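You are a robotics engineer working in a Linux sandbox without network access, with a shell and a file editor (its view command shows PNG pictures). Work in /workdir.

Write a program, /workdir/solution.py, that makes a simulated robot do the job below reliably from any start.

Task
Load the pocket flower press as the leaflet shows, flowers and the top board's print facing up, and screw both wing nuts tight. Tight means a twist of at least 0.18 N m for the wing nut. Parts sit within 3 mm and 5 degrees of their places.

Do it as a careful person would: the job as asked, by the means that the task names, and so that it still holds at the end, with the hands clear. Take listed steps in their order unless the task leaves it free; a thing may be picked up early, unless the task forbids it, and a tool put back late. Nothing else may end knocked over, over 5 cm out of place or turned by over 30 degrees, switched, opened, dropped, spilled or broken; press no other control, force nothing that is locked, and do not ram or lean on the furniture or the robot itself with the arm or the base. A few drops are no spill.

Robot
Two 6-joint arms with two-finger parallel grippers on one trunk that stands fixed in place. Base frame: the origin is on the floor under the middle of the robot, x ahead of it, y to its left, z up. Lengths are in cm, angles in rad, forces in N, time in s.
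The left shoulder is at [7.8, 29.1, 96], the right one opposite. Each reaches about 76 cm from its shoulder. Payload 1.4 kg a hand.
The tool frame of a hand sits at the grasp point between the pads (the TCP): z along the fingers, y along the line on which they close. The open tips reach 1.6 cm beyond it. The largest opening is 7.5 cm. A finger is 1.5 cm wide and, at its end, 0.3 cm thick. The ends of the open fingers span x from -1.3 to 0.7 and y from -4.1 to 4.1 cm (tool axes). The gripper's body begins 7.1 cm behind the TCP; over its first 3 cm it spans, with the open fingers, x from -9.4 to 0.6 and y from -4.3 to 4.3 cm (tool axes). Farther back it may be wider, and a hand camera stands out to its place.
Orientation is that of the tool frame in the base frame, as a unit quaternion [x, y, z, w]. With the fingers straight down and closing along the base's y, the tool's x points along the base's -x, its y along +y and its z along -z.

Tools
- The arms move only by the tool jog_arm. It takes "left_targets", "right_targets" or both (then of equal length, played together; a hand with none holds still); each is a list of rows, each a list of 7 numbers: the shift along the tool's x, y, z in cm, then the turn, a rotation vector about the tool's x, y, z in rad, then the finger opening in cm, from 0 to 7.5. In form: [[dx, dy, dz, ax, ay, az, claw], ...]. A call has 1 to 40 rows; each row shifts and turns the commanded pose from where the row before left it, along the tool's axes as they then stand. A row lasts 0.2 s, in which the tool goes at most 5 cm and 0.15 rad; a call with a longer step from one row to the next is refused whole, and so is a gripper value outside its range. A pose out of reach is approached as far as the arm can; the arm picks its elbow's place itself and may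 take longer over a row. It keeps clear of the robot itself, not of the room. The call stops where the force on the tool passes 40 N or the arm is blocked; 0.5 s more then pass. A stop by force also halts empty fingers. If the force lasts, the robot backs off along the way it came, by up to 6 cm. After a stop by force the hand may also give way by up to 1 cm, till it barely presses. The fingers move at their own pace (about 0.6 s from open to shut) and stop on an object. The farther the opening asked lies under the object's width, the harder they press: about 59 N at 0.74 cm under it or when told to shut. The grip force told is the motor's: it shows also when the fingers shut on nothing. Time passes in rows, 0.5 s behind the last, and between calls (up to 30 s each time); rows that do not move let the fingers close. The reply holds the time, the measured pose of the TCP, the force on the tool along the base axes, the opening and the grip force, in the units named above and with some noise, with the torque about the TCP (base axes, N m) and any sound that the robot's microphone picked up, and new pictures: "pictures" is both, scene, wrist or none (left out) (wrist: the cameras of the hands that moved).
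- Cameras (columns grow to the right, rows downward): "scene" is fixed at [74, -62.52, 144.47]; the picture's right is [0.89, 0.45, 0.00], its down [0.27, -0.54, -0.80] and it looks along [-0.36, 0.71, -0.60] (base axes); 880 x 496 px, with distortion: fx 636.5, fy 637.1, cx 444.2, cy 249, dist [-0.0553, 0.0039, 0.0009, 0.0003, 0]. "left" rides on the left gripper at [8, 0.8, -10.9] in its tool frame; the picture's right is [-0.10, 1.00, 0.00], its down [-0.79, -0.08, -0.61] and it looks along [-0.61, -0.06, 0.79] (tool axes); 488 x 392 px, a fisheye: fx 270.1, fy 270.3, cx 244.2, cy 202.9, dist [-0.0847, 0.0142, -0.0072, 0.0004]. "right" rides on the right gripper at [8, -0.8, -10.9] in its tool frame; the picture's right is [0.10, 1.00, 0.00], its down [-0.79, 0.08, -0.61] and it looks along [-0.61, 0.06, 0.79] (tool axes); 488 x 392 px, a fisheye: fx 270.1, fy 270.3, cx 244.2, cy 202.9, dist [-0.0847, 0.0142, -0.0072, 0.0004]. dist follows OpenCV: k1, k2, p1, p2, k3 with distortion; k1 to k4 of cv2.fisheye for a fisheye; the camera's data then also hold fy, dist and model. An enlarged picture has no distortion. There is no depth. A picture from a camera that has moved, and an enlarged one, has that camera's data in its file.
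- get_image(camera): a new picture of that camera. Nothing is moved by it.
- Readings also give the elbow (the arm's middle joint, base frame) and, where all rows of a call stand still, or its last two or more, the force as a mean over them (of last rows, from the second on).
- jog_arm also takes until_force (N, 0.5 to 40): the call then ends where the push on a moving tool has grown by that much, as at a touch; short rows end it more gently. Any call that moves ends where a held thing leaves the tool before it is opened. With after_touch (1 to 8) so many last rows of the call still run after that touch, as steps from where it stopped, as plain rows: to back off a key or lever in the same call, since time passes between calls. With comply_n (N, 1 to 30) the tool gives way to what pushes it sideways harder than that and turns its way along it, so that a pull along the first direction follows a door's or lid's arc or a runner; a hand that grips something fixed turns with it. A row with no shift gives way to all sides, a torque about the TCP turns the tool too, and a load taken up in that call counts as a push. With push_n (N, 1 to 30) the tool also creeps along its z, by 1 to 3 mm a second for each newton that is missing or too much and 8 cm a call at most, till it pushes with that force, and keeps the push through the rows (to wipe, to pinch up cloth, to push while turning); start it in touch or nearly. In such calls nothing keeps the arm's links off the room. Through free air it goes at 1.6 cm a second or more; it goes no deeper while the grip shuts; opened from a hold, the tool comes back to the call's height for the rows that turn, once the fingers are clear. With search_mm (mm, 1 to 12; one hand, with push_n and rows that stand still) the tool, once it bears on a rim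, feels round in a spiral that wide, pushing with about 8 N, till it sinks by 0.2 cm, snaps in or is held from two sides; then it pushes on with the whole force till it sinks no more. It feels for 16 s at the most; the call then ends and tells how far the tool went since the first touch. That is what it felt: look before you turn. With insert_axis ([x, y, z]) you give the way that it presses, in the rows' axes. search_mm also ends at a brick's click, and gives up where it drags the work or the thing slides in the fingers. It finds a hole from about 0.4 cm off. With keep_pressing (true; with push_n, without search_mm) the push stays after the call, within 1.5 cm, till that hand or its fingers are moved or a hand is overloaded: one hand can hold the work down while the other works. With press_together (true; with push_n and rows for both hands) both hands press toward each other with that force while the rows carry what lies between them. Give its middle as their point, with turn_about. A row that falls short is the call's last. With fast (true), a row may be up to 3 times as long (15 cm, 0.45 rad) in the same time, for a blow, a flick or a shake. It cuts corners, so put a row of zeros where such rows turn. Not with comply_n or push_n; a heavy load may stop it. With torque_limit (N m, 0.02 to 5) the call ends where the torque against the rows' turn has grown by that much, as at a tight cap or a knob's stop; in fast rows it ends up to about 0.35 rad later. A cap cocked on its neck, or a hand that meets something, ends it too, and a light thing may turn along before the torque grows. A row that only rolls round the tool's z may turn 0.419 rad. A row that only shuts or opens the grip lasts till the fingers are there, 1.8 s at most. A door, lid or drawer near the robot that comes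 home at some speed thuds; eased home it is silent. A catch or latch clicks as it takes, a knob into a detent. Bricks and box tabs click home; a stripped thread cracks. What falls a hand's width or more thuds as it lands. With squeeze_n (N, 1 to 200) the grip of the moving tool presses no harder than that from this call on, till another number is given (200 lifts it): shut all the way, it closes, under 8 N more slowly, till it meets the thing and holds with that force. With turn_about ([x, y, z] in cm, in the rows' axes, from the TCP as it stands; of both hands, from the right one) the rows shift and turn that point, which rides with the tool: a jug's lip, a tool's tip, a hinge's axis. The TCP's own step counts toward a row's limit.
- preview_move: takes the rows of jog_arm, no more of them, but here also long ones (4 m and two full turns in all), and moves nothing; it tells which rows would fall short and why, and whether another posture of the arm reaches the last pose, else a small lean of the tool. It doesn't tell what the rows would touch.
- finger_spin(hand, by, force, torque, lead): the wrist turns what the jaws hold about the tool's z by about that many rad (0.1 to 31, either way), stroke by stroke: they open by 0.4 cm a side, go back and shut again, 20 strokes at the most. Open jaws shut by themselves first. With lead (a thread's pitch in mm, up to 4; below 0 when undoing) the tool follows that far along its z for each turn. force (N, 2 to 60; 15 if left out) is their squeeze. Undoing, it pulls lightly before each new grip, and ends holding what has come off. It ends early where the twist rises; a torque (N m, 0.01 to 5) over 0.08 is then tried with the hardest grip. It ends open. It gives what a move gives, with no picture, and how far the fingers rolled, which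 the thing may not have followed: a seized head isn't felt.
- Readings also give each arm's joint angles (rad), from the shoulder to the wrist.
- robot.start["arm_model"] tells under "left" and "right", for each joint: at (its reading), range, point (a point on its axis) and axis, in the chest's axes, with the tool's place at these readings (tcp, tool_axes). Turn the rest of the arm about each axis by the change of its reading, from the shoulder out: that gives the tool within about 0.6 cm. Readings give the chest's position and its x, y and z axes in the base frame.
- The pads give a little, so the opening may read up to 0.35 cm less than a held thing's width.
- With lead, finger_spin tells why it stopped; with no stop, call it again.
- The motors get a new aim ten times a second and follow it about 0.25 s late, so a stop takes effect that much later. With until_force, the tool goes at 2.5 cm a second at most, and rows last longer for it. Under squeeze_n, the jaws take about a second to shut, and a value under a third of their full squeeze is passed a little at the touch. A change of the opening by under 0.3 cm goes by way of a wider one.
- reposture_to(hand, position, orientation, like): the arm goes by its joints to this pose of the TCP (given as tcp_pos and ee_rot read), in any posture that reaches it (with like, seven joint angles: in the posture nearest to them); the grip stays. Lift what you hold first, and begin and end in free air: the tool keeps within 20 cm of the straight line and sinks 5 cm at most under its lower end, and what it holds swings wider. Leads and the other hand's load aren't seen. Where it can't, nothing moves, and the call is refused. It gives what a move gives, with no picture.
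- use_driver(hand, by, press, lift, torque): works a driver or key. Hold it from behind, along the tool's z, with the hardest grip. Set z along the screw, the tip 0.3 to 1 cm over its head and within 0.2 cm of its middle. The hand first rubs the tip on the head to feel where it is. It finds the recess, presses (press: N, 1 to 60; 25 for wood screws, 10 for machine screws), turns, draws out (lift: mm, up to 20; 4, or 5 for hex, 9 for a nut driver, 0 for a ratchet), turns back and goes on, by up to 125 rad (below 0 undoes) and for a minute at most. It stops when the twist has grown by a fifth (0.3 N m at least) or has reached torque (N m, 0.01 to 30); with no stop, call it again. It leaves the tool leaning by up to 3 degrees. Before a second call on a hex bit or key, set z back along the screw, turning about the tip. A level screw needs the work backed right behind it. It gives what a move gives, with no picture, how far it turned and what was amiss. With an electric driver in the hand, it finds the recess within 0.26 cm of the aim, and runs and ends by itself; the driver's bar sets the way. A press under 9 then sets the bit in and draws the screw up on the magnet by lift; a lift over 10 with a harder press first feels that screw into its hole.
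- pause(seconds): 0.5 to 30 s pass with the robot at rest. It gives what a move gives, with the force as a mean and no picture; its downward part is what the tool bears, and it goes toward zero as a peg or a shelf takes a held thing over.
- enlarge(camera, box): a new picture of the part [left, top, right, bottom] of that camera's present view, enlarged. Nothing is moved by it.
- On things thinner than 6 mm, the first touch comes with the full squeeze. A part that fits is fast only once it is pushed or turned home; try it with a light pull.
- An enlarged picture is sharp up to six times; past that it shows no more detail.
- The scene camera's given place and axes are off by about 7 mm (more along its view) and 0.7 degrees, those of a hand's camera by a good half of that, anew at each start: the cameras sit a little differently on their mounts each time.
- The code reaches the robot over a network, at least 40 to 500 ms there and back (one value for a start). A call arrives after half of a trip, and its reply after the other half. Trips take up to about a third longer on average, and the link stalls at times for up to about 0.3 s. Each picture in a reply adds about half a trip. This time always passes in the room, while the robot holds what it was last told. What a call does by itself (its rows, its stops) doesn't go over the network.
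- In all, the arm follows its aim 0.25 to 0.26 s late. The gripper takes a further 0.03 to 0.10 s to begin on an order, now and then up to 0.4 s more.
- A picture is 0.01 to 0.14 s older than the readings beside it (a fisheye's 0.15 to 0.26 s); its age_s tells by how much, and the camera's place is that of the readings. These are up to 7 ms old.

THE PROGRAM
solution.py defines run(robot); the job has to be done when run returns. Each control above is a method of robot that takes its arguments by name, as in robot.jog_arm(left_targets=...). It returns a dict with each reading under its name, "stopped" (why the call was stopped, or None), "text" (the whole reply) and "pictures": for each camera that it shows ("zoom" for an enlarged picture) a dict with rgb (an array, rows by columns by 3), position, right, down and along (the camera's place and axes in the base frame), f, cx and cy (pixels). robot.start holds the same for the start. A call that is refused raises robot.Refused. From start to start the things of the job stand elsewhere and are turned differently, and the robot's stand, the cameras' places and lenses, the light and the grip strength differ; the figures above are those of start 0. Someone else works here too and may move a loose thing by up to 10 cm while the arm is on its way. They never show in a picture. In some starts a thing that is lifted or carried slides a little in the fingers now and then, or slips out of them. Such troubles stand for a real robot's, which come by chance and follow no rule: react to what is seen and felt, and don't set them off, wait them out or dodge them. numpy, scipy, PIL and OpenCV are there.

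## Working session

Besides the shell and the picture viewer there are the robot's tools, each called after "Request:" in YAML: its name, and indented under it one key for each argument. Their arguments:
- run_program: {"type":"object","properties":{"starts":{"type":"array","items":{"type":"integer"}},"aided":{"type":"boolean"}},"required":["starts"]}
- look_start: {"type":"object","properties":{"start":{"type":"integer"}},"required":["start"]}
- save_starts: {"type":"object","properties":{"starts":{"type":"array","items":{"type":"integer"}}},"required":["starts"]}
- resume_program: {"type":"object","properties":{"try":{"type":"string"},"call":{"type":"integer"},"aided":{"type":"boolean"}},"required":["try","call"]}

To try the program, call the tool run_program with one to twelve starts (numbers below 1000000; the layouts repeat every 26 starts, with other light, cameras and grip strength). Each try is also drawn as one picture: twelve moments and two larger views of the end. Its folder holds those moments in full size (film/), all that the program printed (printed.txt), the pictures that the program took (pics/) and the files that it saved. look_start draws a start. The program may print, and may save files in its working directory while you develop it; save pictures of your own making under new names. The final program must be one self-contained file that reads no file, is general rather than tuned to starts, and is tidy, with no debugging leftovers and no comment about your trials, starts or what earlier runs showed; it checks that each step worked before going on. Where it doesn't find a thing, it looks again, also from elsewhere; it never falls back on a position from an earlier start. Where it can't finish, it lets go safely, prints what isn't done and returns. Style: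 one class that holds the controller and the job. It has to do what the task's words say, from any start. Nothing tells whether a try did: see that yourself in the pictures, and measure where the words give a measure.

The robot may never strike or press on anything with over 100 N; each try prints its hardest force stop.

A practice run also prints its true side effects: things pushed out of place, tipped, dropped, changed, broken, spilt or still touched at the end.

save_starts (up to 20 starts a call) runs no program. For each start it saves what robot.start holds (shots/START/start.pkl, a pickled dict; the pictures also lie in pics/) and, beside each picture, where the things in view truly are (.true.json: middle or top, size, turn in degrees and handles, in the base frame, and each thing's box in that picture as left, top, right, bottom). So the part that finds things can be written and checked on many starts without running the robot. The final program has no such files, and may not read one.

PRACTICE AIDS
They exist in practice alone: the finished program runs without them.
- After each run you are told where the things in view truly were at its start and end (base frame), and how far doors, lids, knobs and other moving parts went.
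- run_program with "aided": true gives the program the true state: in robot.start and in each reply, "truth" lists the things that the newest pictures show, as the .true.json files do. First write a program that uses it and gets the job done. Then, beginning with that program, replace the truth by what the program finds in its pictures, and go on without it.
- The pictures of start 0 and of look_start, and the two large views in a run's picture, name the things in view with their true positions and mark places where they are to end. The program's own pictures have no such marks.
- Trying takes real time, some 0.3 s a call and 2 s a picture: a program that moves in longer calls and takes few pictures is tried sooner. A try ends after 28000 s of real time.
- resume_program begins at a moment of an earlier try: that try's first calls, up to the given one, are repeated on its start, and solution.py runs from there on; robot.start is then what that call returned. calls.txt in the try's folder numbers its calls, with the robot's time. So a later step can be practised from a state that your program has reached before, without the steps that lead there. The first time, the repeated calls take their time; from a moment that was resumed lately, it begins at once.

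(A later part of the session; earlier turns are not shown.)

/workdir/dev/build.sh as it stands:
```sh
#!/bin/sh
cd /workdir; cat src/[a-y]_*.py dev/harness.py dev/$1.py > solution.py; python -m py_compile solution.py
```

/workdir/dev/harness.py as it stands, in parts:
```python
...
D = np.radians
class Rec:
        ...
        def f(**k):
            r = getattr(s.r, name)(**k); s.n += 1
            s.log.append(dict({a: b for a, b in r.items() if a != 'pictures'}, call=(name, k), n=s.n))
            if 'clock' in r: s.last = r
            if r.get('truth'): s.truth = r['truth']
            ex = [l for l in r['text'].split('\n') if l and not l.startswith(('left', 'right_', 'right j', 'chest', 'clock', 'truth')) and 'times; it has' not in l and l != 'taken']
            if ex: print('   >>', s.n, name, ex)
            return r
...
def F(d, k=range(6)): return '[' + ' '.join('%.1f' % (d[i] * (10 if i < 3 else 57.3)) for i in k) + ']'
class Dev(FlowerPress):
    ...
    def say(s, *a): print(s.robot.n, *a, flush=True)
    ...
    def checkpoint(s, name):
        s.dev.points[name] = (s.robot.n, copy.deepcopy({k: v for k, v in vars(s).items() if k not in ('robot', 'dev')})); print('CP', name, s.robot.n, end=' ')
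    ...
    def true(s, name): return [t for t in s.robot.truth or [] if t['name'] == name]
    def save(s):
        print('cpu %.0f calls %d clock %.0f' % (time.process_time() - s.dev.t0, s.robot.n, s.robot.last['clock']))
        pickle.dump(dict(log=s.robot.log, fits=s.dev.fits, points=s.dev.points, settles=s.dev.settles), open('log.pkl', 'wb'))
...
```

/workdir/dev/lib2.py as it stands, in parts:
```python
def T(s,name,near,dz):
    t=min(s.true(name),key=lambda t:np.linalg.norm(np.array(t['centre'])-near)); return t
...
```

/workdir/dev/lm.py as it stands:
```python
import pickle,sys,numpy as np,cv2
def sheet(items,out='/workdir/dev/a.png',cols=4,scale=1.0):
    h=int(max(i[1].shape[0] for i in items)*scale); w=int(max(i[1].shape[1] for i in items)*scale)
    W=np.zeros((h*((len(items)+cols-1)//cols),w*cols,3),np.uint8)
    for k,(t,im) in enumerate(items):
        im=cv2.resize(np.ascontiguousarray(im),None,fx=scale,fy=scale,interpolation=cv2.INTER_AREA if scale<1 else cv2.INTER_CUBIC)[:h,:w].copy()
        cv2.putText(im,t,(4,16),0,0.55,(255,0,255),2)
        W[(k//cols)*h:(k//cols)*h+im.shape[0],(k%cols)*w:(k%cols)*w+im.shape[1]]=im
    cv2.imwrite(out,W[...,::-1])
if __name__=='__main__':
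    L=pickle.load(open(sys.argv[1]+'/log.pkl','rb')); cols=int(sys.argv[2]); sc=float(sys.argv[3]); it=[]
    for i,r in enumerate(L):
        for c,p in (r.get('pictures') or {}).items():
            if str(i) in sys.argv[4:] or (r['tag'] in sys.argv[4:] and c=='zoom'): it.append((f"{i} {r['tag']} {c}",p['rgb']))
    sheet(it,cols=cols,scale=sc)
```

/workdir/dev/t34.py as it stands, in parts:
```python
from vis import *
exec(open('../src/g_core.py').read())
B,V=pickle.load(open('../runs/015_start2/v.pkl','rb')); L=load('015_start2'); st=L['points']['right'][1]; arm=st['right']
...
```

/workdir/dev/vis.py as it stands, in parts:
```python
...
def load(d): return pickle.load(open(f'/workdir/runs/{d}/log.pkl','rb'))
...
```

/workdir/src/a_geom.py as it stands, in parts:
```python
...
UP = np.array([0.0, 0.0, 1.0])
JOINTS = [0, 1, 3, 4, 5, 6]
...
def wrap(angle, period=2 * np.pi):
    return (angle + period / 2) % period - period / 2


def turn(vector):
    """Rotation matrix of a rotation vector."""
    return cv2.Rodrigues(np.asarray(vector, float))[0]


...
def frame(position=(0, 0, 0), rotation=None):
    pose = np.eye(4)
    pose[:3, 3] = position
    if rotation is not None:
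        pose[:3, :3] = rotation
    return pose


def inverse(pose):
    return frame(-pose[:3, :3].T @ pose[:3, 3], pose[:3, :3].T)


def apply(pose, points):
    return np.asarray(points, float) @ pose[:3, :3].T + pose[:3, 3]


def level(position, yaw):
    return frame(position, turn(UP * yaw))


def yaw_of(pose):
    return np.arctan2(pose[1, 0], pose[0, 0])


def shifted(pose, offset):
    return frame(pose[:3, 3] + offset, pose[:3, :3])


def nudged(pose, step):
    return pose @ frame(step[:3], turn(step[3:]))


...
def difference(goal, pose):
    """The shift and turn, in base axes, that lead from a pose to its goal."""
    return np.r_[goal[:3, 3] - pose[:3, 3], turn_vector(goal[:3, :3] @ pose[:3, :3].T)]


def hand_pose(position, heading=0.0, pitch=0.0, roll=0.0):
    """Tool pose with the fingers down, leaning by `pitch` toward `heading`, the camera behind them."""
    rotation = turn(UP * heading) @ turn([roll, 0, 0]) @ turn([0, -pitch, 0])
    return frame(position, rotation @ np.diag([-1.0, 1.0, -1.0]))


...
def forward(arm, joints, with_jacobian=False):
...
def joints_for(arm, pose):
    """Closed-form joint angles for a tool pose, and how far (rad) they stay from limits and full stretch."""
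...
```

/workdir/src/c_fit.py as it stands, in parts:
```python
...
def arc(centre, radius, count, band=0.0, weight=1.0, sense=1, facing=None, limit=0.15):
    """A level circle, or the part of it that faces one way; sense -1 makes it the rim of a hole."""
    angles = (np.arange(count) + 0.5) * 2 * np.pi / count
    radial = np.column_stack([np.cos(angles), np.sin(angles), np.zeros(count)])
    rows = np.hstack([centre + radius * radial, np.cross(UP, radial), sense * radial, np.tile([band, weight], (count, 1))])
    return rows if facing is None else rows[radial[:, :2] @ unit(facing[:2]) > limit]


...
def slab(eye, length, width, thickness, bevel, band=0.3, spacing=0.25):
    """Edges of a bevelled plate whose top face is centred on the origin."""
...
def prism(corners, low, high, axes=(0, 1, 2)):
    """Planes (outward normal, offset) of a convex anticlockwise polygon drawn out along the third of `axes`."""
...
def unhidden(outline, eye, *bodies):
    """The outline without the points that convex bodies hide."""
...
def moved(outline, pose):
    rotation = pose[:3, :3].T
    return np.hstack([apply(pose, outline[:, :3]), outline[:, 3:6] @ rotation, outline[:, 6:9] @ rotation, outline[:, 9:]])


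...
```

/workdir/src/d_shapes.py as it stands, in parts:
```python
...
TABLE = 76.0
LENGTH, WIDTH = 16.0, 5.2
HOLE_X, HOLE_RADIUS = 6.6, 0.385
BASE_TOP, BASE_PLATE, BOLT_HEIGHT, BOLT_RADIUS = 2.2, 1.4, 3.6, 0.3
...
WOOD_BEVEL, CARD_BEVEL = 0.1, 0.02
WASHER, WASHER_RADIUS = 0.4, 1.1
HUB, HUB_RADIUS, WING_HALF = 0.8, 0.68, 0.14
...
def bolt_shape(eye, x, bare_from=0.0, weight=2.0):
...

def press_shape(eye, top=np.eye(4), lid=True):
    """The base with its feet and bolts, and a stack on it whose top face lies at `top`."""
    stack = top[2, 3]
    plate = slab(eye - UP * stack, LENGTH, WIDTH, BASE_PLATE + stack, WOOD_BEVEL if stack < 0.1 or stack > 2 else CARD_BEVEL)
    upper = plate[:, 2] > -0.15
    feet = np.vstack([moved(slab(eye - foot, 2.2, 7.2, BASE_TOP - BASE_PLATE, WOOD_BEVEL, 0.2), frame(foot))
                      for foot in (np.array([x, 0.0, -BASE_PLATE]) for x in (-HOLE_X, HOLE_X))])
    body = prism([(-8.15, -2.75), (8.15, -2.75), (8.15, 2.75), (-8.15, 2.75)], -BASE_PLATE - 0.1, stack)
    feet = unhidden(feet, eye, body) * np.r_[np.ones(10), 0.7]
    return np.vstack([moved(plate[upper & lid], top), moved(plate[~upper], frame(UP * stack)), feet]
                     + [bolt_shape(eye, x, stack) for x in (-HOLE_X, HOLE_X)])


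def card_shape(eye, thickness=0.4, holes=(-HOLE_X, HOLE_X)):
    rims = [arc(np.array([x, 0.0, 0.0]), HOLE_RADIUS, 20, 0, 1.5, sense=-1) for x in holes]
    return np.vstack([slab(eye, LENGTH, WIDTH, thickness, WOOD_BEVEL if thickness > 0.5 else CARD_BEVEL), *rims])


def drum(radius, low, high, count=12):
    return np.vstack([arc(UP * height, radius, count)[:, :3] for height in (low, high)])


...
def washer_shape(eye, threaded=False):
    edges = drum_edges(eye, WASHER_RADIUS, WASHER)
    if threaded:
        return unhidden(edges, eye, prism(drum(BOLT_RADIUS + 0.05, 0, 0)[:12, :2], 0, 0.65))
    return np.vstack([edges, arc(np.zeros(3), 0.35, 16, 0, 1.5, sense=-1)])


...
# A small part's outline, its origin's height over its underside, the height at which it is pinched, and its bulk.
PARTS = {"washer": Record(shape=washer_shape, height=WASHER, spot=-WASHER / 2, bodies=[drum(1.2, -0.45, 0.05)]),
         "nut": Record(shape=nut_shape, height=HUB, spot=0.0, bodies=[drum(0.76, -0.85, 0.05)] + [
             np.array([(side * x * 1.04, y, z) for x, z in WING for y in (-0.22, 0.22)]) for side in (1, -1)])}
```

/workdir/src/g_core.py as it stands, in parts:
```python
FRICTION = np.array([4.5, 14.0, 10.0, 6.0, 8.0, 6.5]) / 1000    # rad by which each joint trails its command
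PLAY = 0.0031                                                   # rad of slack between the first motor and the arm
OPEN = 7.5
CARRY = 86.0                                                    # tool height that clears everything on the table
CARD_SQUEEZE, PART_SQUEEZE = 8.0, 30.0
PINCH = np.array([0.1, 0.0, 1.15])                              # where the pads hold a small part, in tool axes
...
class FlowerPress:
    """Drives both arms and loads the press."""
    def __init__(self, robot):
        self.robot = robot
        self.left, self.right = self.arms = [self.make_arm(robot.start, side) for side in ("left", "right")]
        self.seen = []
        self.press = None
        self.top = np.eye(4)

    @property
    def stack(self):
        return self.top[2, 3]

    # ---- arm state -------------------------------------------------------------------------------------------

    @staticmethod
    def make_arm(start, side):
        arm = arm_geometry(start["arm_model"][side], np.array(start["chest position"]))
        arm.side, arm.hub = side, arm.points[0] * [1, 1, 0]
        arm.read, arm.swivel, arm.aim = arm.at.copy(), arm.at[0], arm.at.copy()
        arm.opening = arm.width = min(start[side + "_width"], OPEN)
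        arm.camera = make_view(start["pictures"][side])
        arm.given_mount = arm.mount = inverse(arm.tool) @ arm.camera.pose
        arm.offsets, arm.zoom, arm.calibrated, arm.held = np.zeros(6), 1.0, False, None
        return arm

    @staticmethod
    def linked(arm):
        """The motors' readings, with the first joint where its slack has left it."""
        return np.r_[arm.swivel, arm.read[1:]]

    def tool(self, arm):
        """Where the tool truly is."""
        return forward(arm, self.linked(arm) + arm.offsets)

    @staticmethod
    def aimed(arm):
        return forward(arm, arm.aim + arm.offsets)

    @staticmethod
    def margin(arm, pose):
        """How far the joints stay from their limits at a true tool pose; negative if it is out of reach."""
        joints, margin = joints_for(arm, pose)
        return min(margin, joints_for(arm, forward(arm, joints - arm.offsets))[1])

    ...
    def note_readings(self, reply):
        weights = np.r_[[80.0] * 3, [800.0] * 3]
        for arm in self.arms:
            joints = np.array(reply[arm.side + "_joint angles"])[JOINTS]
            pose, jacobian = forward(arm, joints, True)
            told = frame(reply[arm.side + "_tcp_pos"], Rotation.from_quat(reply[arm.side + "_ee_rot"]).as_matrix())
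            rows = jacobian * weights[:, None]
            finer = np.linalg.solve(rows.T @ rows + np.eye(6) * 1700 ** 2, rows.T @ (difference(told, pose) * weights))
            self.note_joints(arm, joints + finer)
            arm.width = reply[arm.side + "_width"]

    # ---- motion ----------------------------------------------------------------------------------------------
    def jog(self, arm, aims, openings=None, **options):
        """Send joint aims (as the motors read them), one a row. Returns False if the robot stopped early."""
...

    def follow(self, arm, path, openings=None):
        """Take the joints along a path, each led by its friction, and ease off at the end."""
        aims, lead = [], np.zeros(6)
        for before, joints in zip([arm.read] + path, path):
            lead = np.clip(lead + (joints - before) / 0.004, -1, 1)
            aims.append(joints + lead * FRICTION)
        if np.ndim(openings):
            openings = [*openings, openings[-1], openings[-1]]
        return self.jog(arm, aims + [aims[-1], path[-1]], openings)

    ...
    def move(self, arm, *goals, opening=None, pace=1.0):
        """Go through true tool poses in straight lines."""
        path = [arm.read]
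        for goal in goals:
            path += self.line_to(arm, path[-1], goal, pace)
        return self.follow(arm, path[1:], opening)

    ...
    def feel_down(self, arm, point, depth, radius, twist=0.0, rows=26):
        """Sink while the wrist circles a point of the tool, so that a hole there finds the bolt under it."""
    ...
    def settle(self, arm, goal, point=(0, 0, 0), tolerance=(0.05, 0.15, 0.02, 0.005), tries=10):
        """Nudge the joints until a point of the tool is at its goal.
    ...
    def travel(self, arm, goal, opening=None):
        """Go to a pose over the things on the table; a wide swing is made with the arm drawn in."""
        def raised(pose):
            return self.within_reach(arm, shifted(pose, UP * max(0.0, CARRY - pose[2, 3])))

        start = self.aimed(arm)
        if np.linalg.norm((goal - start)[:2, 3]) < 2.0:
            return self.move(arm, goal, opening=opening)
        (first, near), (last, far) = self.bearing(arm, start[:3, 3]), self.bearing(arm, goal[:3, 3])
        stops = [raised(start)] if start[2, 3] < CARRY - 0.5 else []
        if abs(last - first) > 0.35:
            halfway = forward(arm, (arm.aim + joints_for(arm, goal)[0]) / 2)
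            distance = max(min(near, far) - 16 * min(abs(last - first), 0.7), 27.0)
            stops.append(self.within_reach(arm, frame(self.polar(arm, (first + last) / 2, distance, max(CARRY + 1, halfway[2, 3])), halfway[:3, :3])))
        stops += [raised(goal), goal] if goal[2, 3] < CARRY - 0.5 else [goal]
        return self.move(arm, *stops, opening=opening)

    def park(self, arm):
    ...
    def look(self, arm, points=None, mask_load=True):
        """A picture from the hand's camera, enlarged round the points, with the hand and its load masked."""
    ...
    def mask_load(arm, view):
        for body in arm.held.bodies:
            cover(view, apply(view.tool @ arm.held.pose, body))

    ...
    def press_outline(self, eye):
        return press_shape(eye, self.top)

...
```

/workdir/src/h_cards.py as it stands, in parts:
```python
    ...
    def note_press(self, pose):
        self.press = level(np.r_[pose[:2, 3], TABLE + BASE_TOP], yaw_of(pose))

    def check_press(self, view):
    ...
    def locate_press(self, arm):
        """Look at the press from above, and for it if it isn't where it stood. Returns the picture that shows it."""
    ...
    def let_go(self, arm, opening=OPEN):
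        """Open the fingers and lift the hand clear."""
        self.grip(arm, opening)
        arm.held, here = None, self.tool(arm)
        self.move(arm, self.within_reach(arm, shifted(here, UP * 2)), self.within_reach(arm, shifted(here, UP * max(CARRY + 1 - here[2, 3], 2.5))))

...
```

```bash
cd /workdir/dev; cat > t38.py <<'E'
from vis import *
L=load(sys.argv[1]); lo,hi=map(int,sys.argv[2:4]); arm=list(L['points'].values())[-1][1]['right']
for r in L['log']:
    if lo<=r['n']<=hi and 'clock' in r:
        q=np.array(r['right_joint angles'])[JOINTS]; T=forward(arm,q+arm.offsets); k=r['call'][1]; rows=k.get('right_targets',[])
        print(r['n'],r['call'][0][:3],len(rows),'t%.1f'%r['clock'],apply(T,(.1,0,1.15)),'h%.1f p%.1f r%.1f'%(np.degrees(np.arctan2(T[1,1],T[0,1]))-90,np.degrees(np.arcsin(-T[2,0])),np.degrees(np.arcsin(T[2,1]))),'w',r['right_width'],r['right_finger_force'],r['right_ft_force'],r['right_torque'])
E
python t38.py 021_start2 358 388; python fits.py 021_start2 4 1 358-388
```

```text
359 jog 3 t635.4 [45.69  0.88 81.29] h84.3 p25.8 r0.3 w 5.51 0.1 [5.3, 3.7, -1.4] [0.0, -0.02, -0.04]
360 jog 3 t636.8 [45.98  1.14 81.8 ] h84.4 p26.2 r-0.1 w 5.51 0.1 [2.2, 1.5, -0.8] [0.01, 0.01, -0.03]
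361 jog 3 t638.2 [46.03  1.12 81.89] h84.3 p26.3 r-0.2 w 3.23 60.2 [2.9, 2.9, -0.2] [-0.06, -0.07, -0.04]
362 jog 4 t639.8 [45.61  1.1  81.44] h84.2 p26.1 r-0.1 w 3.23 60.1 [2.5, 1.1, 15.6] [0.04, 0.53, 0.02]
363 jog 16 t643.7 [45.73  0.93 81.47] h-3.7 p26.9 r-1.3 w 3.23 59.9 [-1.0, -1.4, 17.6] [-0.45, 0.08, 0.11]
364 jog 3 t645.0 [46.17  0.85 81.81] h-3.5 p28.3 r-1.1 w 3.23 59.7 [-0.7, 1.9, 1.9] [-0.16, 0.02, -0.04]
365 jog 3 t646.7 [45.79  0.8  81.47] h-3.7 p27.6 r-1.2 w 5.54 0.1 [0.2, -0.2, 0.6] [-0.02, -0.06, 0.0]
366 jog 16 t650.7 [45.72  0.55 81.59] h85.0 p25.1 r0.1 w 5.54 0.2 [-3.6, -2.4, -0.6] [0.02, -0.02, -0.02]
368 jog 3 t652.4 [45.72  1.06 81.32] h86.6 p26.5 r-0.6 w 5.54 0.0 [5.0, 2.8, -0.8] [0.01, 0.0, 0.02]
369 jog 3 t653.8 [45.49  0.95 81.69] h86.8 p25.0 r-0.7 w 5.54 0.0 [3.1, 2.4, -0.1] [-0.04, 0.04, 0.05]
370 jog 3 t655.5 [45.57  0.97 81.7 ] h86.7 p25.0 r-0.9 w 1.25 60.1 [3.1, 1.1, 0.3] [0.04, 0.04, 0.07]
371 jog 4 t657.0 [45.42  0.85 81.33] h86.5 p24.6 r-0.9 w 1.25 60.4 [2.7, 1.7, 17.1] [0.0, 0.29, 0.04]
372 jog 16 t661.0 [45.22  0.98 81.31] h-4.0 p25.4 r-1.0 w 1.22 59.5 [-1.5, -1.7, 16.0] [-0.17, -0.03, 0.07]
373 jog 3 t662.4 [45.52  1.08 81.71] h-4.1 p26.5 r-0.4 w 1.22 59.8 [2.8, 3.0, 1.5] [-0.09, 0.07, 0.03]
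374 jog 3 t664.3 [45.54  1.09 81.71] h-4.1 p26.6 r-0.4 w 5.54 0.0 [0.9, 1.4, 0.1] [-0.01, 0.0, 0.0]
375 jog 16 t668.3 [45.23  0.43 81.72] h85.1 p25.0 r-0.1 w 5.54 0.1 [-5.0, -2.9, -2.0] [0.03, -0.05, -0.05]
377 jog 3 t670.1 [45.19  0.82 81.39] h85.0 p26.1 r-0.1 w 5.54 0.0 [2.5, 3.2, -0.3] [-0.01, 0.05, 0.01]
378 jog 3 t671.4 [45.17  0.88 81.32] h84.7 p24.8 r-1.1 w 5.54 0.0 [-4.6, -2.7, -1.0] [-0.03, -0.06, 0.0]
379 jog 3 t672.9 [45.3   0.93 81.34] h84.7 p24.9 r-1.4 w 3.27 60.1 [-0.9, -0.8, -0.5] [0.04, -0.08, 0.0]
380 jog 4 t674.5 [45.27  0.65 81.01] h84.6 p25.1 r-1.9 w 3.27 59.3 [1.7, 1.6, 17.9] [0.07, -0.02, -0.03]
381 jog 16 t678.8 [44.99  0.87 80.97] h-3.7 p25.7 r-2.4 w 3.27 59.3 [-1.8, -2.6, 16.0] [-0.3, -0.14, 0.1]
382 jog 3 t680.1 [45.17  1.13 81.34] h-3.6 p27.4 r-1.8 w 3.27 60.0 [3.0, 0.4, 1.8] [-0.13, -0.01, 0.01]
383 jog 3 t681.9 [45.1   0.98 81.33] h-3.7 p27.4 r-2.1 w 5.45 0.0 [3.6, 2.6, 0.5] [-0.02, -0.02, 0.04]
384 jog 16 t685.8 [45.02  0.51 81.58] h85.0 p25.2 r-0.3 w 5.45 0.2 [-3.7, -2.2, -0.4] [0.05, -0.06, 0.0]
386 jog 3 t687.6 [45.16  1.17 81.36] h86.0 p27.4 r-1.1 w 5.45 0.0 [4.8, 3.3, 0.8] [-0.05, 0.03, -0.02]
387 jog 3 t689.0 [44.98  1.08 82.38] h85.8 p25.7 r-0.5 w 5.45 0.1 [4.2, 3.7, 0.0] [-0.06, 0.07, -0.06]
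388 jog 3 t690.7 [45.14  0.98 82.8 ] h85.8 p25.5 r-1.2 w 0.2 59.7 [2.1, 0.6, 0.9] [0.01, 0.06, 0.01]
```

View /workdir/dev/a.png

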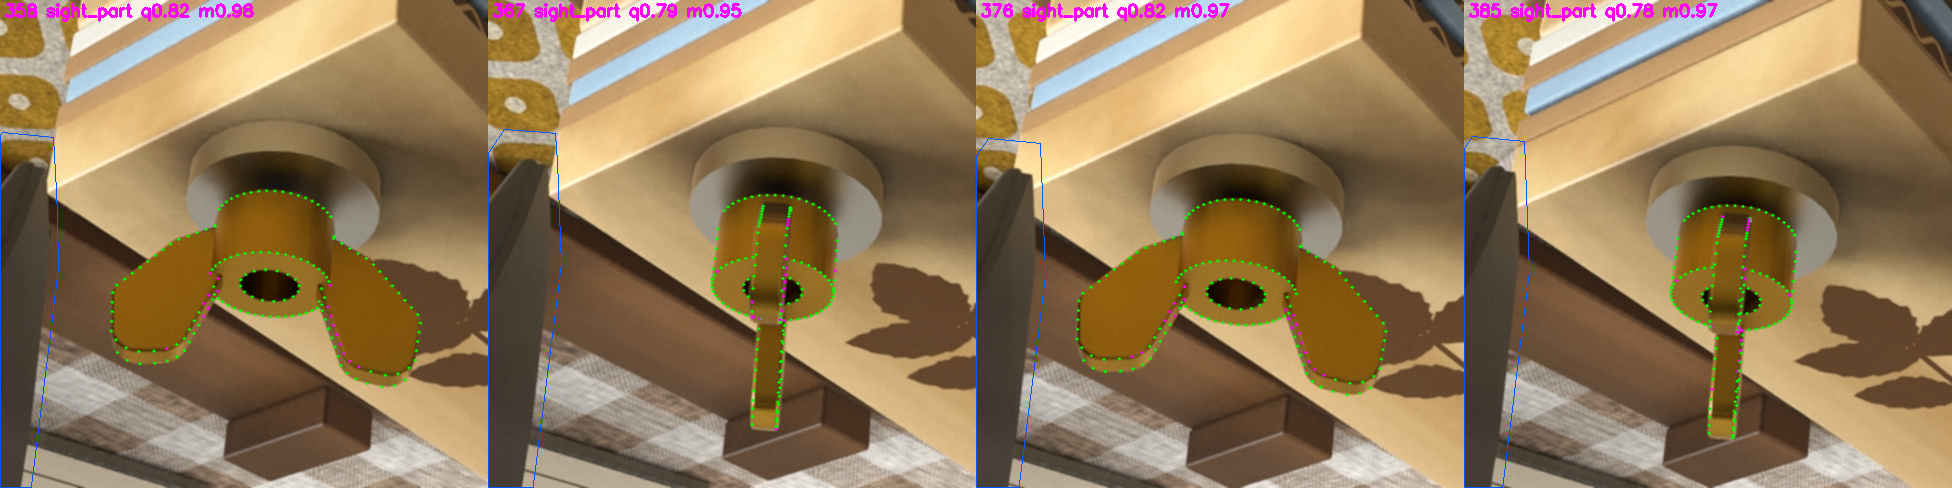

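```bash
cd /workdir/dev; cat > t39.py <<'E'
from vis import *
L=load(sys.argv[1]); lo,hi=map(int,sys.argv[2:4]); n0,st=max((p for p in L['points'].values() if p[0]<lo),key=lambda p:p[0]); arm=st['right']
C=forward(arm,arm.aim); np.set_printoptions(precision=0); last=arm.read
for r in L['log']:
    if r['n']>n0 and r['n']<=hi and 'clock' in r:
        k=r['call'][1]; rows=k.get('right_targets',[]); Cs=[]
        for row in rows: C=nudged(C,np.array(row[:6])); Cs.append(C)
        q=np.array(r['right_joint angles'])[JOINTS]; a,m=joints_for(arm,C)
        if r['n']>=lo: print(r['n'],len(rows),'m%.2f'%m,'first-last',(joints_for(arm,Cs[0])[0]-last)*1000,'aim-last',(a-last)*1000,'moved',(q-last)*1000,'aim-read',(a-q)*1000)
        last=q
print(q.round(2).tolist())
E
python t39.py 021_start2 366 388
```

```text
366 16 m0.76 first-last [ -37.   12.  -39.   13. -103. -140.] aim-last [ -125.    47.  -115.   122.  -681. -1558.] moved [ -122.    28.   -69.    94.  -683. -1555.] aim-read [ -3.  19. -47.  28.   1.  -3.]
368 3 m0.80 first-last [  1.  -6.  -8. -22. -30. -28.] aim-last [  1.  -6.   2. -16. -22. -21.] moved [  3.  -5.  26. -40. -19. -22.] aim-read [ -2.  -1. -24.  24.  -3.   1.]
369 3 m0.76 first-last [ 15.  20. -73.  65.  34.  -0.] aim-last [ 11.   6. -60.  61.  26.  -0.] moved [  9.   0. -21.  37.  23.   0.] aim-read [  2.   6. -39.  24.   3.  -0.]
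370 3 m0.76 first-last [  2.   6. -39.  24.   3.  -0.] aim-last [  2.   6. -39.  24.   3.  -0.] moved [ 0.  0.  0. -3.  2.  0.] aim-read [  2.   6. -39.  27.   1.  -0.]
371 4 m0.72 first-last [ 1. 28. -4. 33. 11.  0.] aim-last [ -0. 102.  61.  77.  41.   1.] moved [  2.   0.  14. -11.   7.   5.] aim-read [ -2. 102.  47.  88.  34.  -4.]
372 16 m0.72 first-last [  8.  68.  96.  37.  72. 115.] aim-last [ 106.  121.   28.   86.  607. 1607.] moved [ 108.   -9.   21.  -33.  644. 1588.] aim-read [ -2. 130.   7. 119. -37.  19.]
373 3 m0.84 first-last [ -0.  50.  31.  39. -22.   1.] aim-last [-0. -0.  0.  0.  0.  0.] moved [  0. -12.  10. -18.   7.   0.] aim-read [ -0.  12. -10.  18.  -7.   0.]
374 3 m0.84 first-last [ -0.  12. -10.  18.  -7.   0.] aim-last [ -0.  12. -10.  18.  -7.   0.] moved [ 0.  0.  0. -1.  0.  0.] aim-read [ -0.  12. -10.  19.  -7.   0.]
375 16 m0.78 first-last [ -29.  -27.   25.  -29.  -76. -133.] aim-last [ -119.    25.   -59.    77.  -661. -1568.] moved [ -117.     2.   -12.    52.  -660. -1569.] aim-read [ -2.  23. -47.  25.  -1.   1.]
377 3 m0.81 first-last [  0.  28. -38.   2. -21.  18.] aim-last [  0.  14. -28.  -4. -13.  12.] moved [  2.   0.  18. -33. -12.   9.] aim-read [ -2.  14. -46.  29.  -1.   3.]
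378 3 m0.81 first-last [ 19.  11. -70.  35.  41.  14.] aim-last [ 14.  11. -57.  27.  33.   7.] moved [12.  0.  0. -2. 31.  8.] aim-read [  2.  11. -57.  29.   2.  -1.]
379 3 m0.81 first-last [  2.  11. -57.  29.   2.  -1.] aim-last [  2.  11. -57.  29.   2.  -1.] moved [ 0.  0.  0. -5.  2. -1.] aim-read [  2.  11. -57.  34.  -0.   0.]
380 4 m0.76 first-last [  1.  31. -14.  38.   9.   1.] aim-last [ -0. 101.  60.  83.  37.   2.] moved [ -3. -11.  35. -32.   3.  -2.] aim-read [  3. 112.  25. 115.  34.   4.]
381 16 m0.72 first-last [ 14.  81.  70.  69.  73. 120.] aim-last [ 110.  154.  -39.  154.  598. 1582.] moved [ 115.   30.  -53.   46.  650. 1553.] aim-read [ -5. 124.  14. 108. -52.  29.]
382 3 m0.83 first-last [ -0.  51.  30.  35. -26.   2.] aim-last [-0.  0.  0. -0. -0.  0.] moved [  7. -19.  26. -35.  15.  -1.] aim-read [ -7.  19. -26.  35. -15.   1.]
383 3 m0.83 first-last [ -7.  19. -26.  35. -15.   1.] aim-last [ -7.  19. -26.  35. -15.   1.] moved [ 0. -2.  4.  2.  4.  1.] aim-read [ -7.  21. -30.  33. -19.   0.]
384 16 m0.79 first-last [ -42.  -37.   29.  -38. -115. -147.] aim-last [ -132.    16.   -58.    73.  -693. -1563.] moved [ -129.    -7.    -7.    38.  -691. -1560.] aim-read [ -3.  23. -51.  35.  -2.  -3.]
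386 3 m0.85 first-last [ -0.  -5.  -6. -34. -32. -16.] aim-last [ -0.  -5.   4. -28. -24. -10.] moved [  1.  -7.  31. -56. -25. -11.] aim-read [ -1.   2. -27.  28.   1.   1.]
387 3 m0.77 first-last [  14.   44. -119.  115.   30.   11.] aim-last [  10.   30. -106.  111.   22.    5.] moved [  7.   3. -55.  77.  19.   6.] aim-read [  3.  27. -51.  34.   3.  -1.]
388 3 m0.77 first-last [  3.  27. -51.  34.   3.  -1.] aim-last [  3.  27. -51.  34.   3.  -1.] moved [  0. -10.   1.   2.   9.  -4.] aim-read [  3.  37. -52.  32.  -6.   3.]
[0.62, 0.78, 1.31, 0.74, 1.25, -0.83]
```

```bash
cd /workdir/dev; cat > t40.py <<'E'
from vis import *
for run,src,cp in(('020_start2','016_start2','n1'),('021_start2','020_start2','on')):
  L=load(run); n0,st=load(src)['points'][cp]; arm=st['right']
  C=forward(arm,arm.aim); np.set_printoptions(precision=0); last=arm.read; print(run)
  for r in L['log']:
    if 'clock' in r:
        k=r['call'][1]; rows=k.get('right_targets',[])
        for row in rows: C=nudged(C,np.array(row[:6]))
        q=np.array(r['right_joint angles'])[JOINTS]; a,m=joints_for(arm,C)
        if len(rows)>10 and r['right_width']>5: print(r['n'],len(rows),'aim-read',(a-q)*1000,'cart',difference(C,forward(arm,q))*[10,10,10,1000,1000,1000])
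E
python t40.py; grep -n -m3 'jog_arm' ../runs/021_start2/calls.txt | cut -c1-300; tail -3 ../runs/021_start2/calls.txt | cut -c1-400
```

```text
020_start2
280 17 aim-read [-1.  2.  0.  2. -3. -1.] cart [-0. -0. -1. -0.  4.  1.]
287 16 aim-read [ -3.   5. -14.   9.  -5.  -4.] cart [2. 0. 1. 4. 1. 1.]
294 17 aim-read [-1. -0. -5. -0. -2.  1.] cart [ 1.  1.  2.  5. -3. -2.]
304 16 aim-read [ -5.   4. -11.   4.  -3.  -1.] cart [ 3. -1.  1.  4. -2. -3.]
315 16 aim-read [ -1.   5. -19.  10.  -0.   2.] cart [ 2.  1.  3.  2. -3. -2.]
326 16 aim-read [ -2.   4. -13.   5.  -3.   2.] cart [ 2.  1.  2.  5. -0. -3.]
335 16 aim-read [ -2.   8. -22.  12.  -3.  -3.] cart [ 3.  1.  2.  4. -1.  2.]
345 16 aim-read [ -3.  14. -29.  17.  -2.  -3.] cart [ 3.  1.  1.  1.  1. -0.]
356 17 aim-read [  0.  15. -38.  25.   4.  -2.] cart [ 3.  1.  2. -5. -1.  0.]
366 16 aim-read [ -1.  14. -37.  22.  -0.   2.] cart [ 3.  2.  3.  0.  1. -2.]
377 16 aim-read [ -2.  19. -43.  27.  -1.  -3.] cart [ 4.  2.  2. -1.  2.  1.]
388 16 aim-read [ -1.  15. -41.  26.   2.  -1.] cart [ 4.  2.  3. -1. -2. -1.]
398 16 aim-read [  1.  21. -44.  23.  -0.   0.] cart [ 4.  3.  1. -0.  1.  1.]
409 16 aim-read [ -2.  23. -57.  34.   0.  -4.] cart [ 6.  3.  4. -0. -2.  1.]
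420 16 aim-read [ -0.  17. -45.  29.  -0.   1.] cart [ 4.  2.  3. -0.  1. -1.]
431 16 aim-read [ -1.  22. -55.  37.  -2.  -4.] cart [ 5.  3.  4. -1.  2.  4.]
441 17 aim-read [ -1.  26. -60.  34.  -2.   1.] cart [ 6.  4.  3.  2.  1. -1.]
021_start2
280 17 aim-read [-2.  5. -7.  8. -0. -4.] cart [ 0. -1. -1. -4.  4.  2.]
287 16 aim-read [-4.  2. -8. -0. -4. -2.] cart [ 3.  0.  2.  7. -4. -1.]
294 16 aim-read [ 1.  1. -5. -1.  1.  2.] cart [ 1.  1.  1.  2. -4. -1.]
303 16 aim-read [ -2.   4. -10.   3.   2.  -2.] cart [ 2. -0.  1. -0. -5. -0.]
312 17 aim-read [-4.  4. -7.  1. -4. -1.] cart [ 2. -0.  0.  5.  0. -2.]
321 16 aim-read [  1.  11. -25.  14.  -1.  -1.] cart [ 2.  2.  2.  2. -1.  3.]
330 16 aim-read [  0.  11. -25.   8.  -2.   3.] cart [ 3.  3.  1.  5. -2. -2.]
339 16 aim-read [ -1.  14. -30.  17.  -1.  -4.] cart [ 3.  1.  1. -0. -0.  2.]
348 16 aim-read [ -2.  16. -36.  18.  -0.   1.] cart [ 4.  2.  2.  1. -1. -2.]
357 16 aim-read [ -1.  10. -29.  15.  -1.   3.] cart [ 3.  2.  3.  3. -1. -3.]
366 16 aim-read [ -3.  19. -47.  28.   1.  -3.] cart [ 5.  2.  3. -1. -2. -0.]
375 16 aim-read [ -2.  23. -47.  25.  -1.   1.] cart [ 5.  3.  2.  0.  2. -2.]
384 16 aim-read [ -3.  23. -51.  35.  -2.  -3.] cart [ 5.  2.  2. -3.  5.  1.]
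1:1 3.0 s jog_arm
2:2 7.6 s jog_arm
4:4 13.4 s jog_arm
386 687.6 s jog_arm
387 689.0 s jog_arm
388 690.7 s jog_arm
```

```bash
cd /workdir/dev; cat > t41.py <<'E'
from vis import *
for run in('013_start6','012_start2'):
  L=load(run); n0,st=L['points']['card0']; arm=st['left']
  C=forward(arm,arm.aim); np.set_printoptions(precision=0); print(run); out=[]
  for r in L['log']:
    if 'clock' in r and r['n']>n0:
        k=r['call'][1]; rows=k.get('left_targets',[])
        for row in rows: C=nudged(C,np.array(row[:6]))
        q=np.array(r['left_joint angles'])[JOINTS]; a,m=joints_for(arm,C)
        if r['stopped'] or 'out of reach' in r['text']: C=forward(arm,q); out.append('RESET')
        elif len(rows)>14 and r['left_width']>7: out.append('%d m%.1f %s'%(r['n'],m,(difference(C,forward(arm,q))*[10,10,10,1000,1000,1000]).astype(int)))
  print(' | '.join(out))
E
python t41.py; python - <<'E'
import pickle
L=pickle.load(open('/workdir/runs/021_start2/log.pkl','rb'))
r=L['log'][1]; print(r.keys()); print(r['text'][:900])
E
```

```text
013_start6
25 m0.1 [  3   0   8  -4 -16   3] | 87 m0.5 [-1  0  2  0 -5  5] | 89 m0.7 [ 0  0  2  3 -4  4] | 128 m0.5 [1 0 1 2 0 0]
012_start2
49 m0.6 [ 2 -1  0 -1  1 -2] | 98 m0.9 [ 3  1  1  2 -3  4] | 181 m0.5 [ 3  1  2  1 -2  1] | 183 m0.7 [ 2  1  0  3  2 -3]
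dict_keys(['stopped', 'text', 'clock', 'left_tcp_pos', 'left_ee_rot', 'left_ft_force', 'left_torque', 'left_width', 'left_finger_force', 'left_joint angles', 'left_elbow', 'right_tcp_pos', 'right_ee_rot', 'right_ft_force', 'right_torque', 'right_width', 'right_finger_force', 'right_joint angles', 'right_elbow', "right joints allow a turn about the tool's z of", 'chest position', 'chest axes', 'truth', 'call', 'n'])
clock: 473.8
left_tcp_pos: [29.59, 37.51, 96.03]
left_ee_rot: [-0.144, 0.99, 0.005, -0.001]
left_ft_force: [1.0, 0.2, 0.2]
left_torque: [0.0, -0.01, -0.01]
left_width: 7.49
left_finger_force: 0.1
left_joint angles: [-0.298, 0.077, 0.0, 1.824, 1.241, 1.581, -0.01]
left_elbow: [9.9, 31.19, 122.31]
right_tcp_pos: [46.27, 1.55, 83.16]
right_ee_rot: [0.035, 0.974, -0.028, 0.222]
right_ft_force: [-3.1, -4.3, 16.8]
right_torque: [0.08, -0.12, 0.06]
right_width: 3.27
right_finger_force: 28.0
right_joint angles: [0.721, 0.888, 0.0, 1.143, 0.81, 1.916, 0.74]
right_elbow: [22.91, -15.2, 112.59]
right joints allow a turn about the tool's z of: [1.222, -2.967]
chest position: [-0.03, 0.0, 96.0]
chest axes: [[1.0, 0.0, 0.0003], [0.0, 1.0, 0.0], [-0.0003, 0.0, 1.0]]
```

```bash
cd /workdir; python - <<'E'
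s=open('src/d_shapes.py').read()
old=s[s.index('def press_shape'):s.index('def card_shape')]
new='''def press_shape(eye, top=np.eye(4), lid=True, washers=()):
    """The base with its feet and bolts, a stack on it whose top face lies at `top`, and washers at these ends."""
    stack = top[2, 3]
    plate = slab(eye - UP * stack, LENGTH, WIDTH, BASE_PLATE + stack, WOOD_BEVEL if stack < 0.1 or stack > 2 else CARD_BEVEL)
    upper = plate[:, 2] > -0.15
    feet = np.vstack([moved(slab(eye - foot, 2.2, 7.2, BASE_TOP - BASE_PLATE, WOOD_BEVEL, 0.2), frame(foot))
                      for foot in (np.array([x, 0.0, -BASE_PLATE]) for x in (-HOLE_X, HOLE_X))])
    body = prism([(-8.15, -2.75), (8.15, -2.75), (8.15, 2.75), (-8.15, 2.75)], -BASE_PLATE - 0.1, stack)
    edges = [moved(plate[upper & lid], top), moved(plate[~upper], frame(UP * stack)), unhidden(feet, eye, body) * np.r_[np.ones(10), 0.7]]
    for end in (-1, 1):
        seat = np.array([end * HOLE_X, 0, stack + WASHER])
        edges.append(arc(seat, WASHER_RADIUS, 30, 0, 1.5, facing=eye - seat, limit=-0.3) if end in washers
                     else bolt_shape(eye, end * HOLE_X, stack))
    return np.vstack(edges)


'''
s=s.replace(old,new); open('src/d_shapes.py','w').write(s)
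s=open('src/g_core.py').read()
s=s.replace('''        self.top = np.eye(4)
''','''        self.top = np.eye(4)
        self.washers = {}
''',1).replace('return press_shape(eye, self.top)','return press_shape(eye, self.top, washers=self.washers)')
s=s.replace('''        return self.move(arm, *stops, opening=opening)
''','''        return self.move(arm, *stops, opening=opening) and self.trim(arm)
''').replace('''    @staticmethod
    def line_to(''','''    @staticmethod
    def trim(arm):
        """At rest in free air the command lies within friction of the readings; draw the record of it that way."""
        arm.aim = arm.aim - 0.6 * np.clip(arm.aim - arm.read, -2 * FRICTION, 2 * FRICTION)
        return True

    @staticmethod
    def line_to(''')
s=s.replace('PLAY = 0.0031','STIFFNESS = np.array([80.0, 80.0, 80.0, 10.0, 10.0, 10.0]) * 100  # N cm per rad\nPLAY = 0.0031')
open('src/g_core.py','w').write(s)
s=open('src/h_cards.py').read()
s=s.replace('''        self.press = level(np.r_[pose[:2, 3], TABLE + BASE_TOP], yaw_of(pose))
''','''        yaw = yaw_of(self.press)
        self.press = level(np.r_[pose[:2, 3], TABLE + BASE_TOP], yaw + wrap(yaw_of(pose) - yaw, np.pi))
''')
open('src/h_cards.py','w').write(s)
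E
cat > src/i_parts.py <<'E'

    # ---- washers and nuts ------------------------------------------------------------------------------------

    @staticmethod
    def pinching(spot, heading, pitch):
        """The tool pose that has a spot between the ends of the pads."""
        pose = hand_pose((0, 0, 0), heading, pitch)
        return shifted(pose, spot - apply(pose, PINCH))

    def heading(self, arm):
        return yaw_of(self.tool(arm) @ frame(rotation=turn(UP * np.pi / 2))) - np.pi / 2

    def bolt_tip(self, end):
        return apply(self.press, (end * HOLE_X, 0, BOLT_HEIGHT))

    def sight_part(self, arm, kind, guess, doubt):
        """The pose of a standing washer or nut that is within about `doubt` of a guess, or None."""
        view = self.look(arm, apply(guess, drum(1.8 + 3 * doubt, -1.0, 1.2)))
        fit = self.fit(view, PARTS[kind].shape, guess, [doubt] * 3 + [0.015, 0.015, 0.5 * doubt], (50, 12, 4))
        return fit.pose if fit.quality > 0.55 else None

    def plan_pinch(self, arm, kind, pose, tip):
        """The heading and pitch with which to take a part so that it can also be set on its bolt, or None."""
        spot, best = apply(pose, (0, 0, PARTS[kind].spot)), None
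        bearing = self.bearing(arm, spot)[0]
        headings = yaw_of(pose) + np.arange(4) * np.pi / 2 if kind == "nut" else [bearing]
        for (quarter, heading), pitch in itertools.product(enumerate(headings), np.radians(range(12, 50, 3))):
            pick = self.pinching(spot, heading, pitch)
            at_pick = min(self.margin(arm, pick), self.margin(arm, shifted(pick, UP * 4)))
            at_bolt = self.margin(arm, self.pinching(tip + UP, self.bearing(arm, tip)[0], pitch))
            cost = np.degrees(pitch) + 60 * max(0.0, 0.5 - at_pick) + 60 * max(0.0, 0.8 - at_bolt) + 20 * (quarter % 2 == 0)
            if min(at_pick, at_bolt) > 0.05 and (best is None or cost < best.cost):
                best = Record(cost=cost, pose=pick, pitch=pitch, width=3.4 if quarter % 2 else PARTS[kind].width)
        return best

    def take_part(self, arm, kind, pose, tip):
        """Pinch a washer or nut and lift it. Returns whether it is in the fingers."""
        for height, doubt in ((4.0, 0.5), (0.0, 0.2), (0.0, 0.15), (0.0, 0.15)):
            grip = self.plan_pinch(arm, kind, pose, tip)
            if grip is None:
                return False
            if height:
                self.travel(arm, shifted(grip.pose, UP * height), grip.width + 1.9)
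            else:
                if self.tool(arm)[2, 3] > grip.pose[2, 3] + 1:
                    self.move(arm, shifted(grip.pose, UP * 2), shifted(grip.pose, UP * 0.2), pace=0.6)
                self.settle(arm, grip.pose, PINCH, (0.12, 0.1, 0.015, 0.03), 5)
            pose = self.sight_part(arm, kind, pose, doubt)
            if pose is None:
                self.let_go(arm, arm.opening)
                return False
            if np.abs(apply(inverse(self.tool(arm)) @ pose, (0, 0, PARTS[kind].spot)) - PINCH).max() < 0.2:
                break
        self.grip(arm, 0.0, PART_SQUEEZE)
        here = self.tool(arm)
        arm.held = Record(kind=kind, pose=inverse(here) @ pose, origin=here, bodies=PARTS[kind].bodies, width=grip.width)
        if self.still_holds(arm):
            self.move(arm, shifted(here, UP * 1.2), shifted(here, UP * 4), pace=0.6)
        if not self.still_holds(arm):
            self.let_go(arm, grip.width + 1.9)
        return arm.held is not None

    @staticmethod
    def still_holds(arm):
        return arm.opening == 0 and arm.held.width - 0.35 < arm.width < arm.held.width + 0.15

    def see_part_at_bolt(self, arm, end, tip):
        """Measure the held part and the bolt's tip in one picture. Returns the tip, or None if it isn't there."""
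        held = arm.held
        guess = self.tool(arm) @ held.pose
        view = self.look(arm, np.vstack([apply(guess, drum(2.0, -1.0, 1.2)), tip + drum(1.8 if end in self.washers else 3.0, -1.2, 0)]), mask_load=False)
        for spread, reaches in (([0.15] * 3 + [0.04] * 3, (16, 6, 4)), ([0.4] * 3 + [0.2] * 3, (50, 16, 4))):
            fit = self.fit(view, PARTS[held.kind].shape, guess, spread, reaches)
            if fit.quality > 0.6:
                held.pose = inverse(view.tool) @ fit.pose
                break
        self.mask_load(arm, view)
        if end in self.washers:
            proud = BOLT_HEIGHT - self.stack - WASHER
            fit = self.fit(view, lambda eye: washer_shape(eye, True), frame(tip - UP * proud), [0.4] * 3 + [0.01] * 3, (50, 12, 4))
            return apply(fit.pose, UP * proud) if fit.quality > 0.55 else None
        guess = shifted(self.press, tip - self.bolt_tip(end))
        fit = self.fit(view, self.press_outline, guess, [0.3, 0.3, 0.2, 0.01, 0.01, 0.01], (30, 10, 4))
        return apply(fit.pose, (end * HOLE_X, 0, BOLT_HEIGHT)) if fit.quality > 0.5 else None

    def thread_part(self, arm, end):
        """Set the held part on a bolt. Returns whether a washer is well over it, or a nut has taken the thread."""
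        held, tip = arm.held, self.bolt_tip(end)
        mouth = (0, 0, -PARTS[held.kind].height)
        heading = self.bearing(arm, tip)[0]

        def tool_for(height):
            yaw = heading + yaw_of(self.tool(arm) @ held.pose) - self.heading(arm)
            return level(tip + UP * (height - mouth[2]), yaw) @ inverse(held.pose)

        def gap():
            return apply(self.tool(arm) @ held.pose, mouth) - tip

        self.travel(arm, tool_for(1.4))
        for _ in range(8):
            seen = self.see_part_at_bolt(arm, end, tip) if self.still_holds(arm) else None
            if not self.still_holds(arm):
                return False
            if seen is None:
                self.move(arm, shifted(self.tool(arm), UP * 3))
                self.locate_press(arm)
                tip = self.bolt_tip(end)
                heading = self.bearing(arm, tip)[0]
                self.travel(arm, tool_for(1.4))
                continue
            tip = seen
            if held.kind == "nut" and gap()[2] < 0 and np.linalg.norm(gap()) < 0.3:
                self.move(arm, shifted(self.tool(arm), UP * (self.bolt_tip(end) - tip)[2]), pace=0.5)
                return True
            point = apply(held.pose, mouth)
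            self.move(arm, tool_for(0.45), pace=0.5)
            self.settle(arm, tool_for(0.3), point, (0.05, 0.12, 0.02, 0.03), 7)
            self.feel_down(arm, point, gap()[2] + 0.6, 0.1, rows=20)
            self.down_gap = gap()
            if held.kind == "washer":
                seen = self.see_part_at_bolt(arm, end, tip)
                tip = tip if seen is None else seen
                self.down_gap = gap()
                if gap()[2] < -0.25 and np.linalg.norm(gap()[:2]) < 0.3:
                    return self.still_holds(arm)
            self.move(arm, shifted(self.tool(arm), UP * 1.0), pace=0.5)
        return False

    # ---- screwing --------------------------------------------------------------------------------------------

    def arc_path(self, arm, start, axis, angle, sink=0.0, step=0.12):
        """Joint aims that turn a tool pose about the upright through a point."""
        shares = np.linspace(0, 1, int(abs(angle) / step) + 3)[1:]
        return [joints_for(arm, level(axis - UP * sink * share, angle * share) @ frame(-axis) @ start)[0] - arm.offsets for share in shares]

    @staticmethod
    def bearing_down(arm, joints, push):
        """How far the command must lead the joints for the fingertips to press down with this force."""
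        pose, jacobian = forward(arm, joints + arm.offsets, True)
        return -push * (jacobian[2] + np.cross(jacobian[3:].T, pose[:3, :3] @ PINCH)[:, 2]) / STIFFNESS

    def plan_strokes(self, arm, spot):
        """The pitch for turning a nut, and how far the hand's heading may then swing to either side."""
        bearing, best = self.bearing(arm, spot)[0], None
        for pitch in np.radians(range(12, 43, 3)):
            swings = [swing for swing in np.radians(range(40, 61, 5))
                      if min(self.margin(arm, self.pinching(spot, bearing + side * swing, pitch)) for side in (1, 0, -1)) > 0.4]
            if swings and (best is None or swings[-1] > best[1]):
                best = pitch, swings[-1]
        return best

    def stroke(self, arm, axis, angle, limit, step=0.12):
        """Turn the gripped nut while bearing down on it, which keeps the loose press from turning along.

        Returns whether the whole angle was turned, and the twist at its end.
        """
        rest = arm.read
        path = self.arc_path(arm, self.tool(arm), axis, angle, step=step)
        path = [joints + rest - self.linked(arm) for joints in path]
        self.jog(arm, [rest + self.bearing_down(arm, rest, PUSH * share) for share in (0.5, 1, 1)])
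        aims = [aim + self.bearing_down(arm, joints, PUSH) for aim, joints in zip(self.led(rest, path), path)]
        whole = self.jog(arm, aims + aims[-1:], torque_limit=limit)
        twist = arm.twist
        self.jog(arm, [arm.read + self.bearing_down(arm, arm.read, PUSH * share * whole) for share in (0.5, 0.1, 0.1)])
        return whole, twist
E
python - <<'E'
s=open('/workdir/src/g_core.py').read()
old=s[s.index('    def follow('):s.index('    @staticmethod\n    def trim')]
new='''    @staticmethod
    def led(start, path):
        """Aims that lead each joint along a path by its friction."""
        aims, lead = [], np.zeros(6)
        for before, joints in zip([start] + path, path):
            lead = np.clip(lead + (joints - before) / 0.004, -1, 1)
            aims.append(joints + lead * FRICTION)
        return aims

    def follow(self, arm, path, openings=None):
        """Take the joints along a path and ease off at the end."""
        aims = self.led(arm.read, path)
        if np.ndim(openings):
            openings = [*openings, openings[-1], openings[-1]]
        return self.jog(arm, aims + [aims[-1], path[-1]], openings)

'''
s=s.replace(old,new).replace('''            arm.width = reply[arm.side + "_width"]
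''','''            arm.width, arm.twist = reply[arm.side + "_width"], reply[arm.side + "_torque"][2]
''').replace('CARD_SQUEEZE, PART_SQUEEZE = 8.0, 30.0','CARD_SQUEEZE, PART_SQUEEZE, PUSH = 8.0, 30.0, 17.0')
open('/workdir/src/g_core.py','w').write(s)
s=open('/workdir/src/d_shapes.py').read()
s=s.replace('spot=-WASHER / 2, ','spot=-WASHER / 2, width=2 * WASHER_RADIUS, ').replace('spot=0.0, ','spot=0.0, width=2 * HUB_RADIUS, ')
open('/workdir/src/d_shapes.py','w').write(s)
E
cat > dev/lib3.py <<'E'
def tru(s,name,near): return min(s.true(name) or [dict(centre=[0,0,0],yaw=0,tilt=0,foot_top_z=[0,0])],key=lambda t:np.linalg.norm(np.array(t['centre'])-near))
def base(s): b=tru(s,'pocket press base',np.zeros(3)); return '%s %d'%(b['centre'][:2],b['yaw'])
_sp=FlowerPress.see_part_at_bolt
def sp(s,arm,end,tip):
    r=_sp(s,arm,end,tip); m=apply(s.tool(arm)@arm.held.pose,(0,0,-PARTS[arm.held.kind].height)); h=turn(UP*s.heading(arm))
    s.say('  see',r is not None and ('dtip',F((r-tip)@h,range(3)),'gap',F((m-r)@h,range(3))),'q',*['%.2f'%f.fit.quality for f in s.dev.fits[-2:]],'last',F(getattr(s,'down_gap',np.zeros(3))@h,range(3))); return r
Dev.see_part_at_bolt=sp
def quiet_cp(s,name): s.dev.points[name]=(s.robot.n,copy.deepcopy({k: v for k, v in vars(s).items() if k not in ('robot', 'dev')}))
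def screw(s,arm,nut,tag,n=30):
    for k in range(n):
        pitch,sw=s.plan_strokes(arm,nut[:3,3]); b=s.bearing(arm,nut[:3,3])[0]
        if k:
            h=b+sw+wrap(yaw_of(nut)-b-sw+np.pi/4-.15,np.pi/2)-np.pi/4+.15; h0=s.heading(arm); h0=b+wrap(h0-b)
            s.follow(arm,s.arc_path(arm,s.pinching(nut[:3,3]+UP*.1,h0,pitch),nut[:3,3],h-h0)); s.trim(arm)
            g=nut; nut=s.sight_part(arm,'nut',nut,.25)
            t=tru(s,'wing nut',g[:3,3]); s.say(info,nut is not None and F(difference(nut,g),[0,1,2,5]),'|',t['foot_top_z'][0],int(t['yaw']),base(s))
            if nut is None or not ok: return
            h=h+wrap(yaw_of(nut)-h,np.pi/2); s.settle(arm,s.pinching(nut[:3,3],h,pitch),PINCH,(.2,.2,.025,.06),3)
            s.grip(arm,0,200)
            if arm.width<1: return
        rel=inverse(s.tool(arm))@nut; a=max(wrap(b-sw-s.heading(arm)),-np.pi/2)
        ok,tw=s.stroke(arm,nut[:3,3],a,.2); nut=s.tool(arm)@rel; info='%s %.0f T%.2f w%.1f'%(ok,np.degrees(a),tw,arm.width)
        s.grip(arm,5.5); arm.held=None; s.nut=nut; quiet_cp(s,tag+str(k))
E
cat dev/lib3.py > dev/e11.py; cat >> dev/e11.py <<'E'
def run(robot):
    s=Dev(robot,'016_start2','w1'); s.washers={1:0}
    try:
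        arm=s.right
        s.say('take',s.take_part(arm,'washer',level((54.3,-17.3,78.0),0),s.bolt_tip(-1)),arm.width)
        s.say('thread',s.thread_part(arm,-1)); s.let_go(arm,4.0); s.washers[-1]=0; s.checkpoint('w2')
        s.say('take',s.take_part(arm,'nut',level((55.1,-10.2,77.4),D(-58)),s.bolt_tip(1)),arm.width)
        r=s.thread_part(arm,1); s.say('thread',r); s.checkpoint('on')
        if r: print(np.degrees(s.plan_strokes(arm,s.bolt_tip(1)))); screw(s,arm,s.tool(arm)@arm.held.pose,'a')
    except Unfinished as e: s.say('UNFINISHED',e)
    finally: s.save()
E
dev/build.sh e11; python - <<'E'
import sys; sys.path.insert(0,'/workdir/dev')
from vis import *
for h,p in((.5,.3),(-1,.6)): print(yaw_of(hand_pose((0,0,0),h,p) @ frame(rotation=turn(UP * np.pi / 2))) - np.pi / 2)
E
```

```text
0.5
-0.9999999999999999
```

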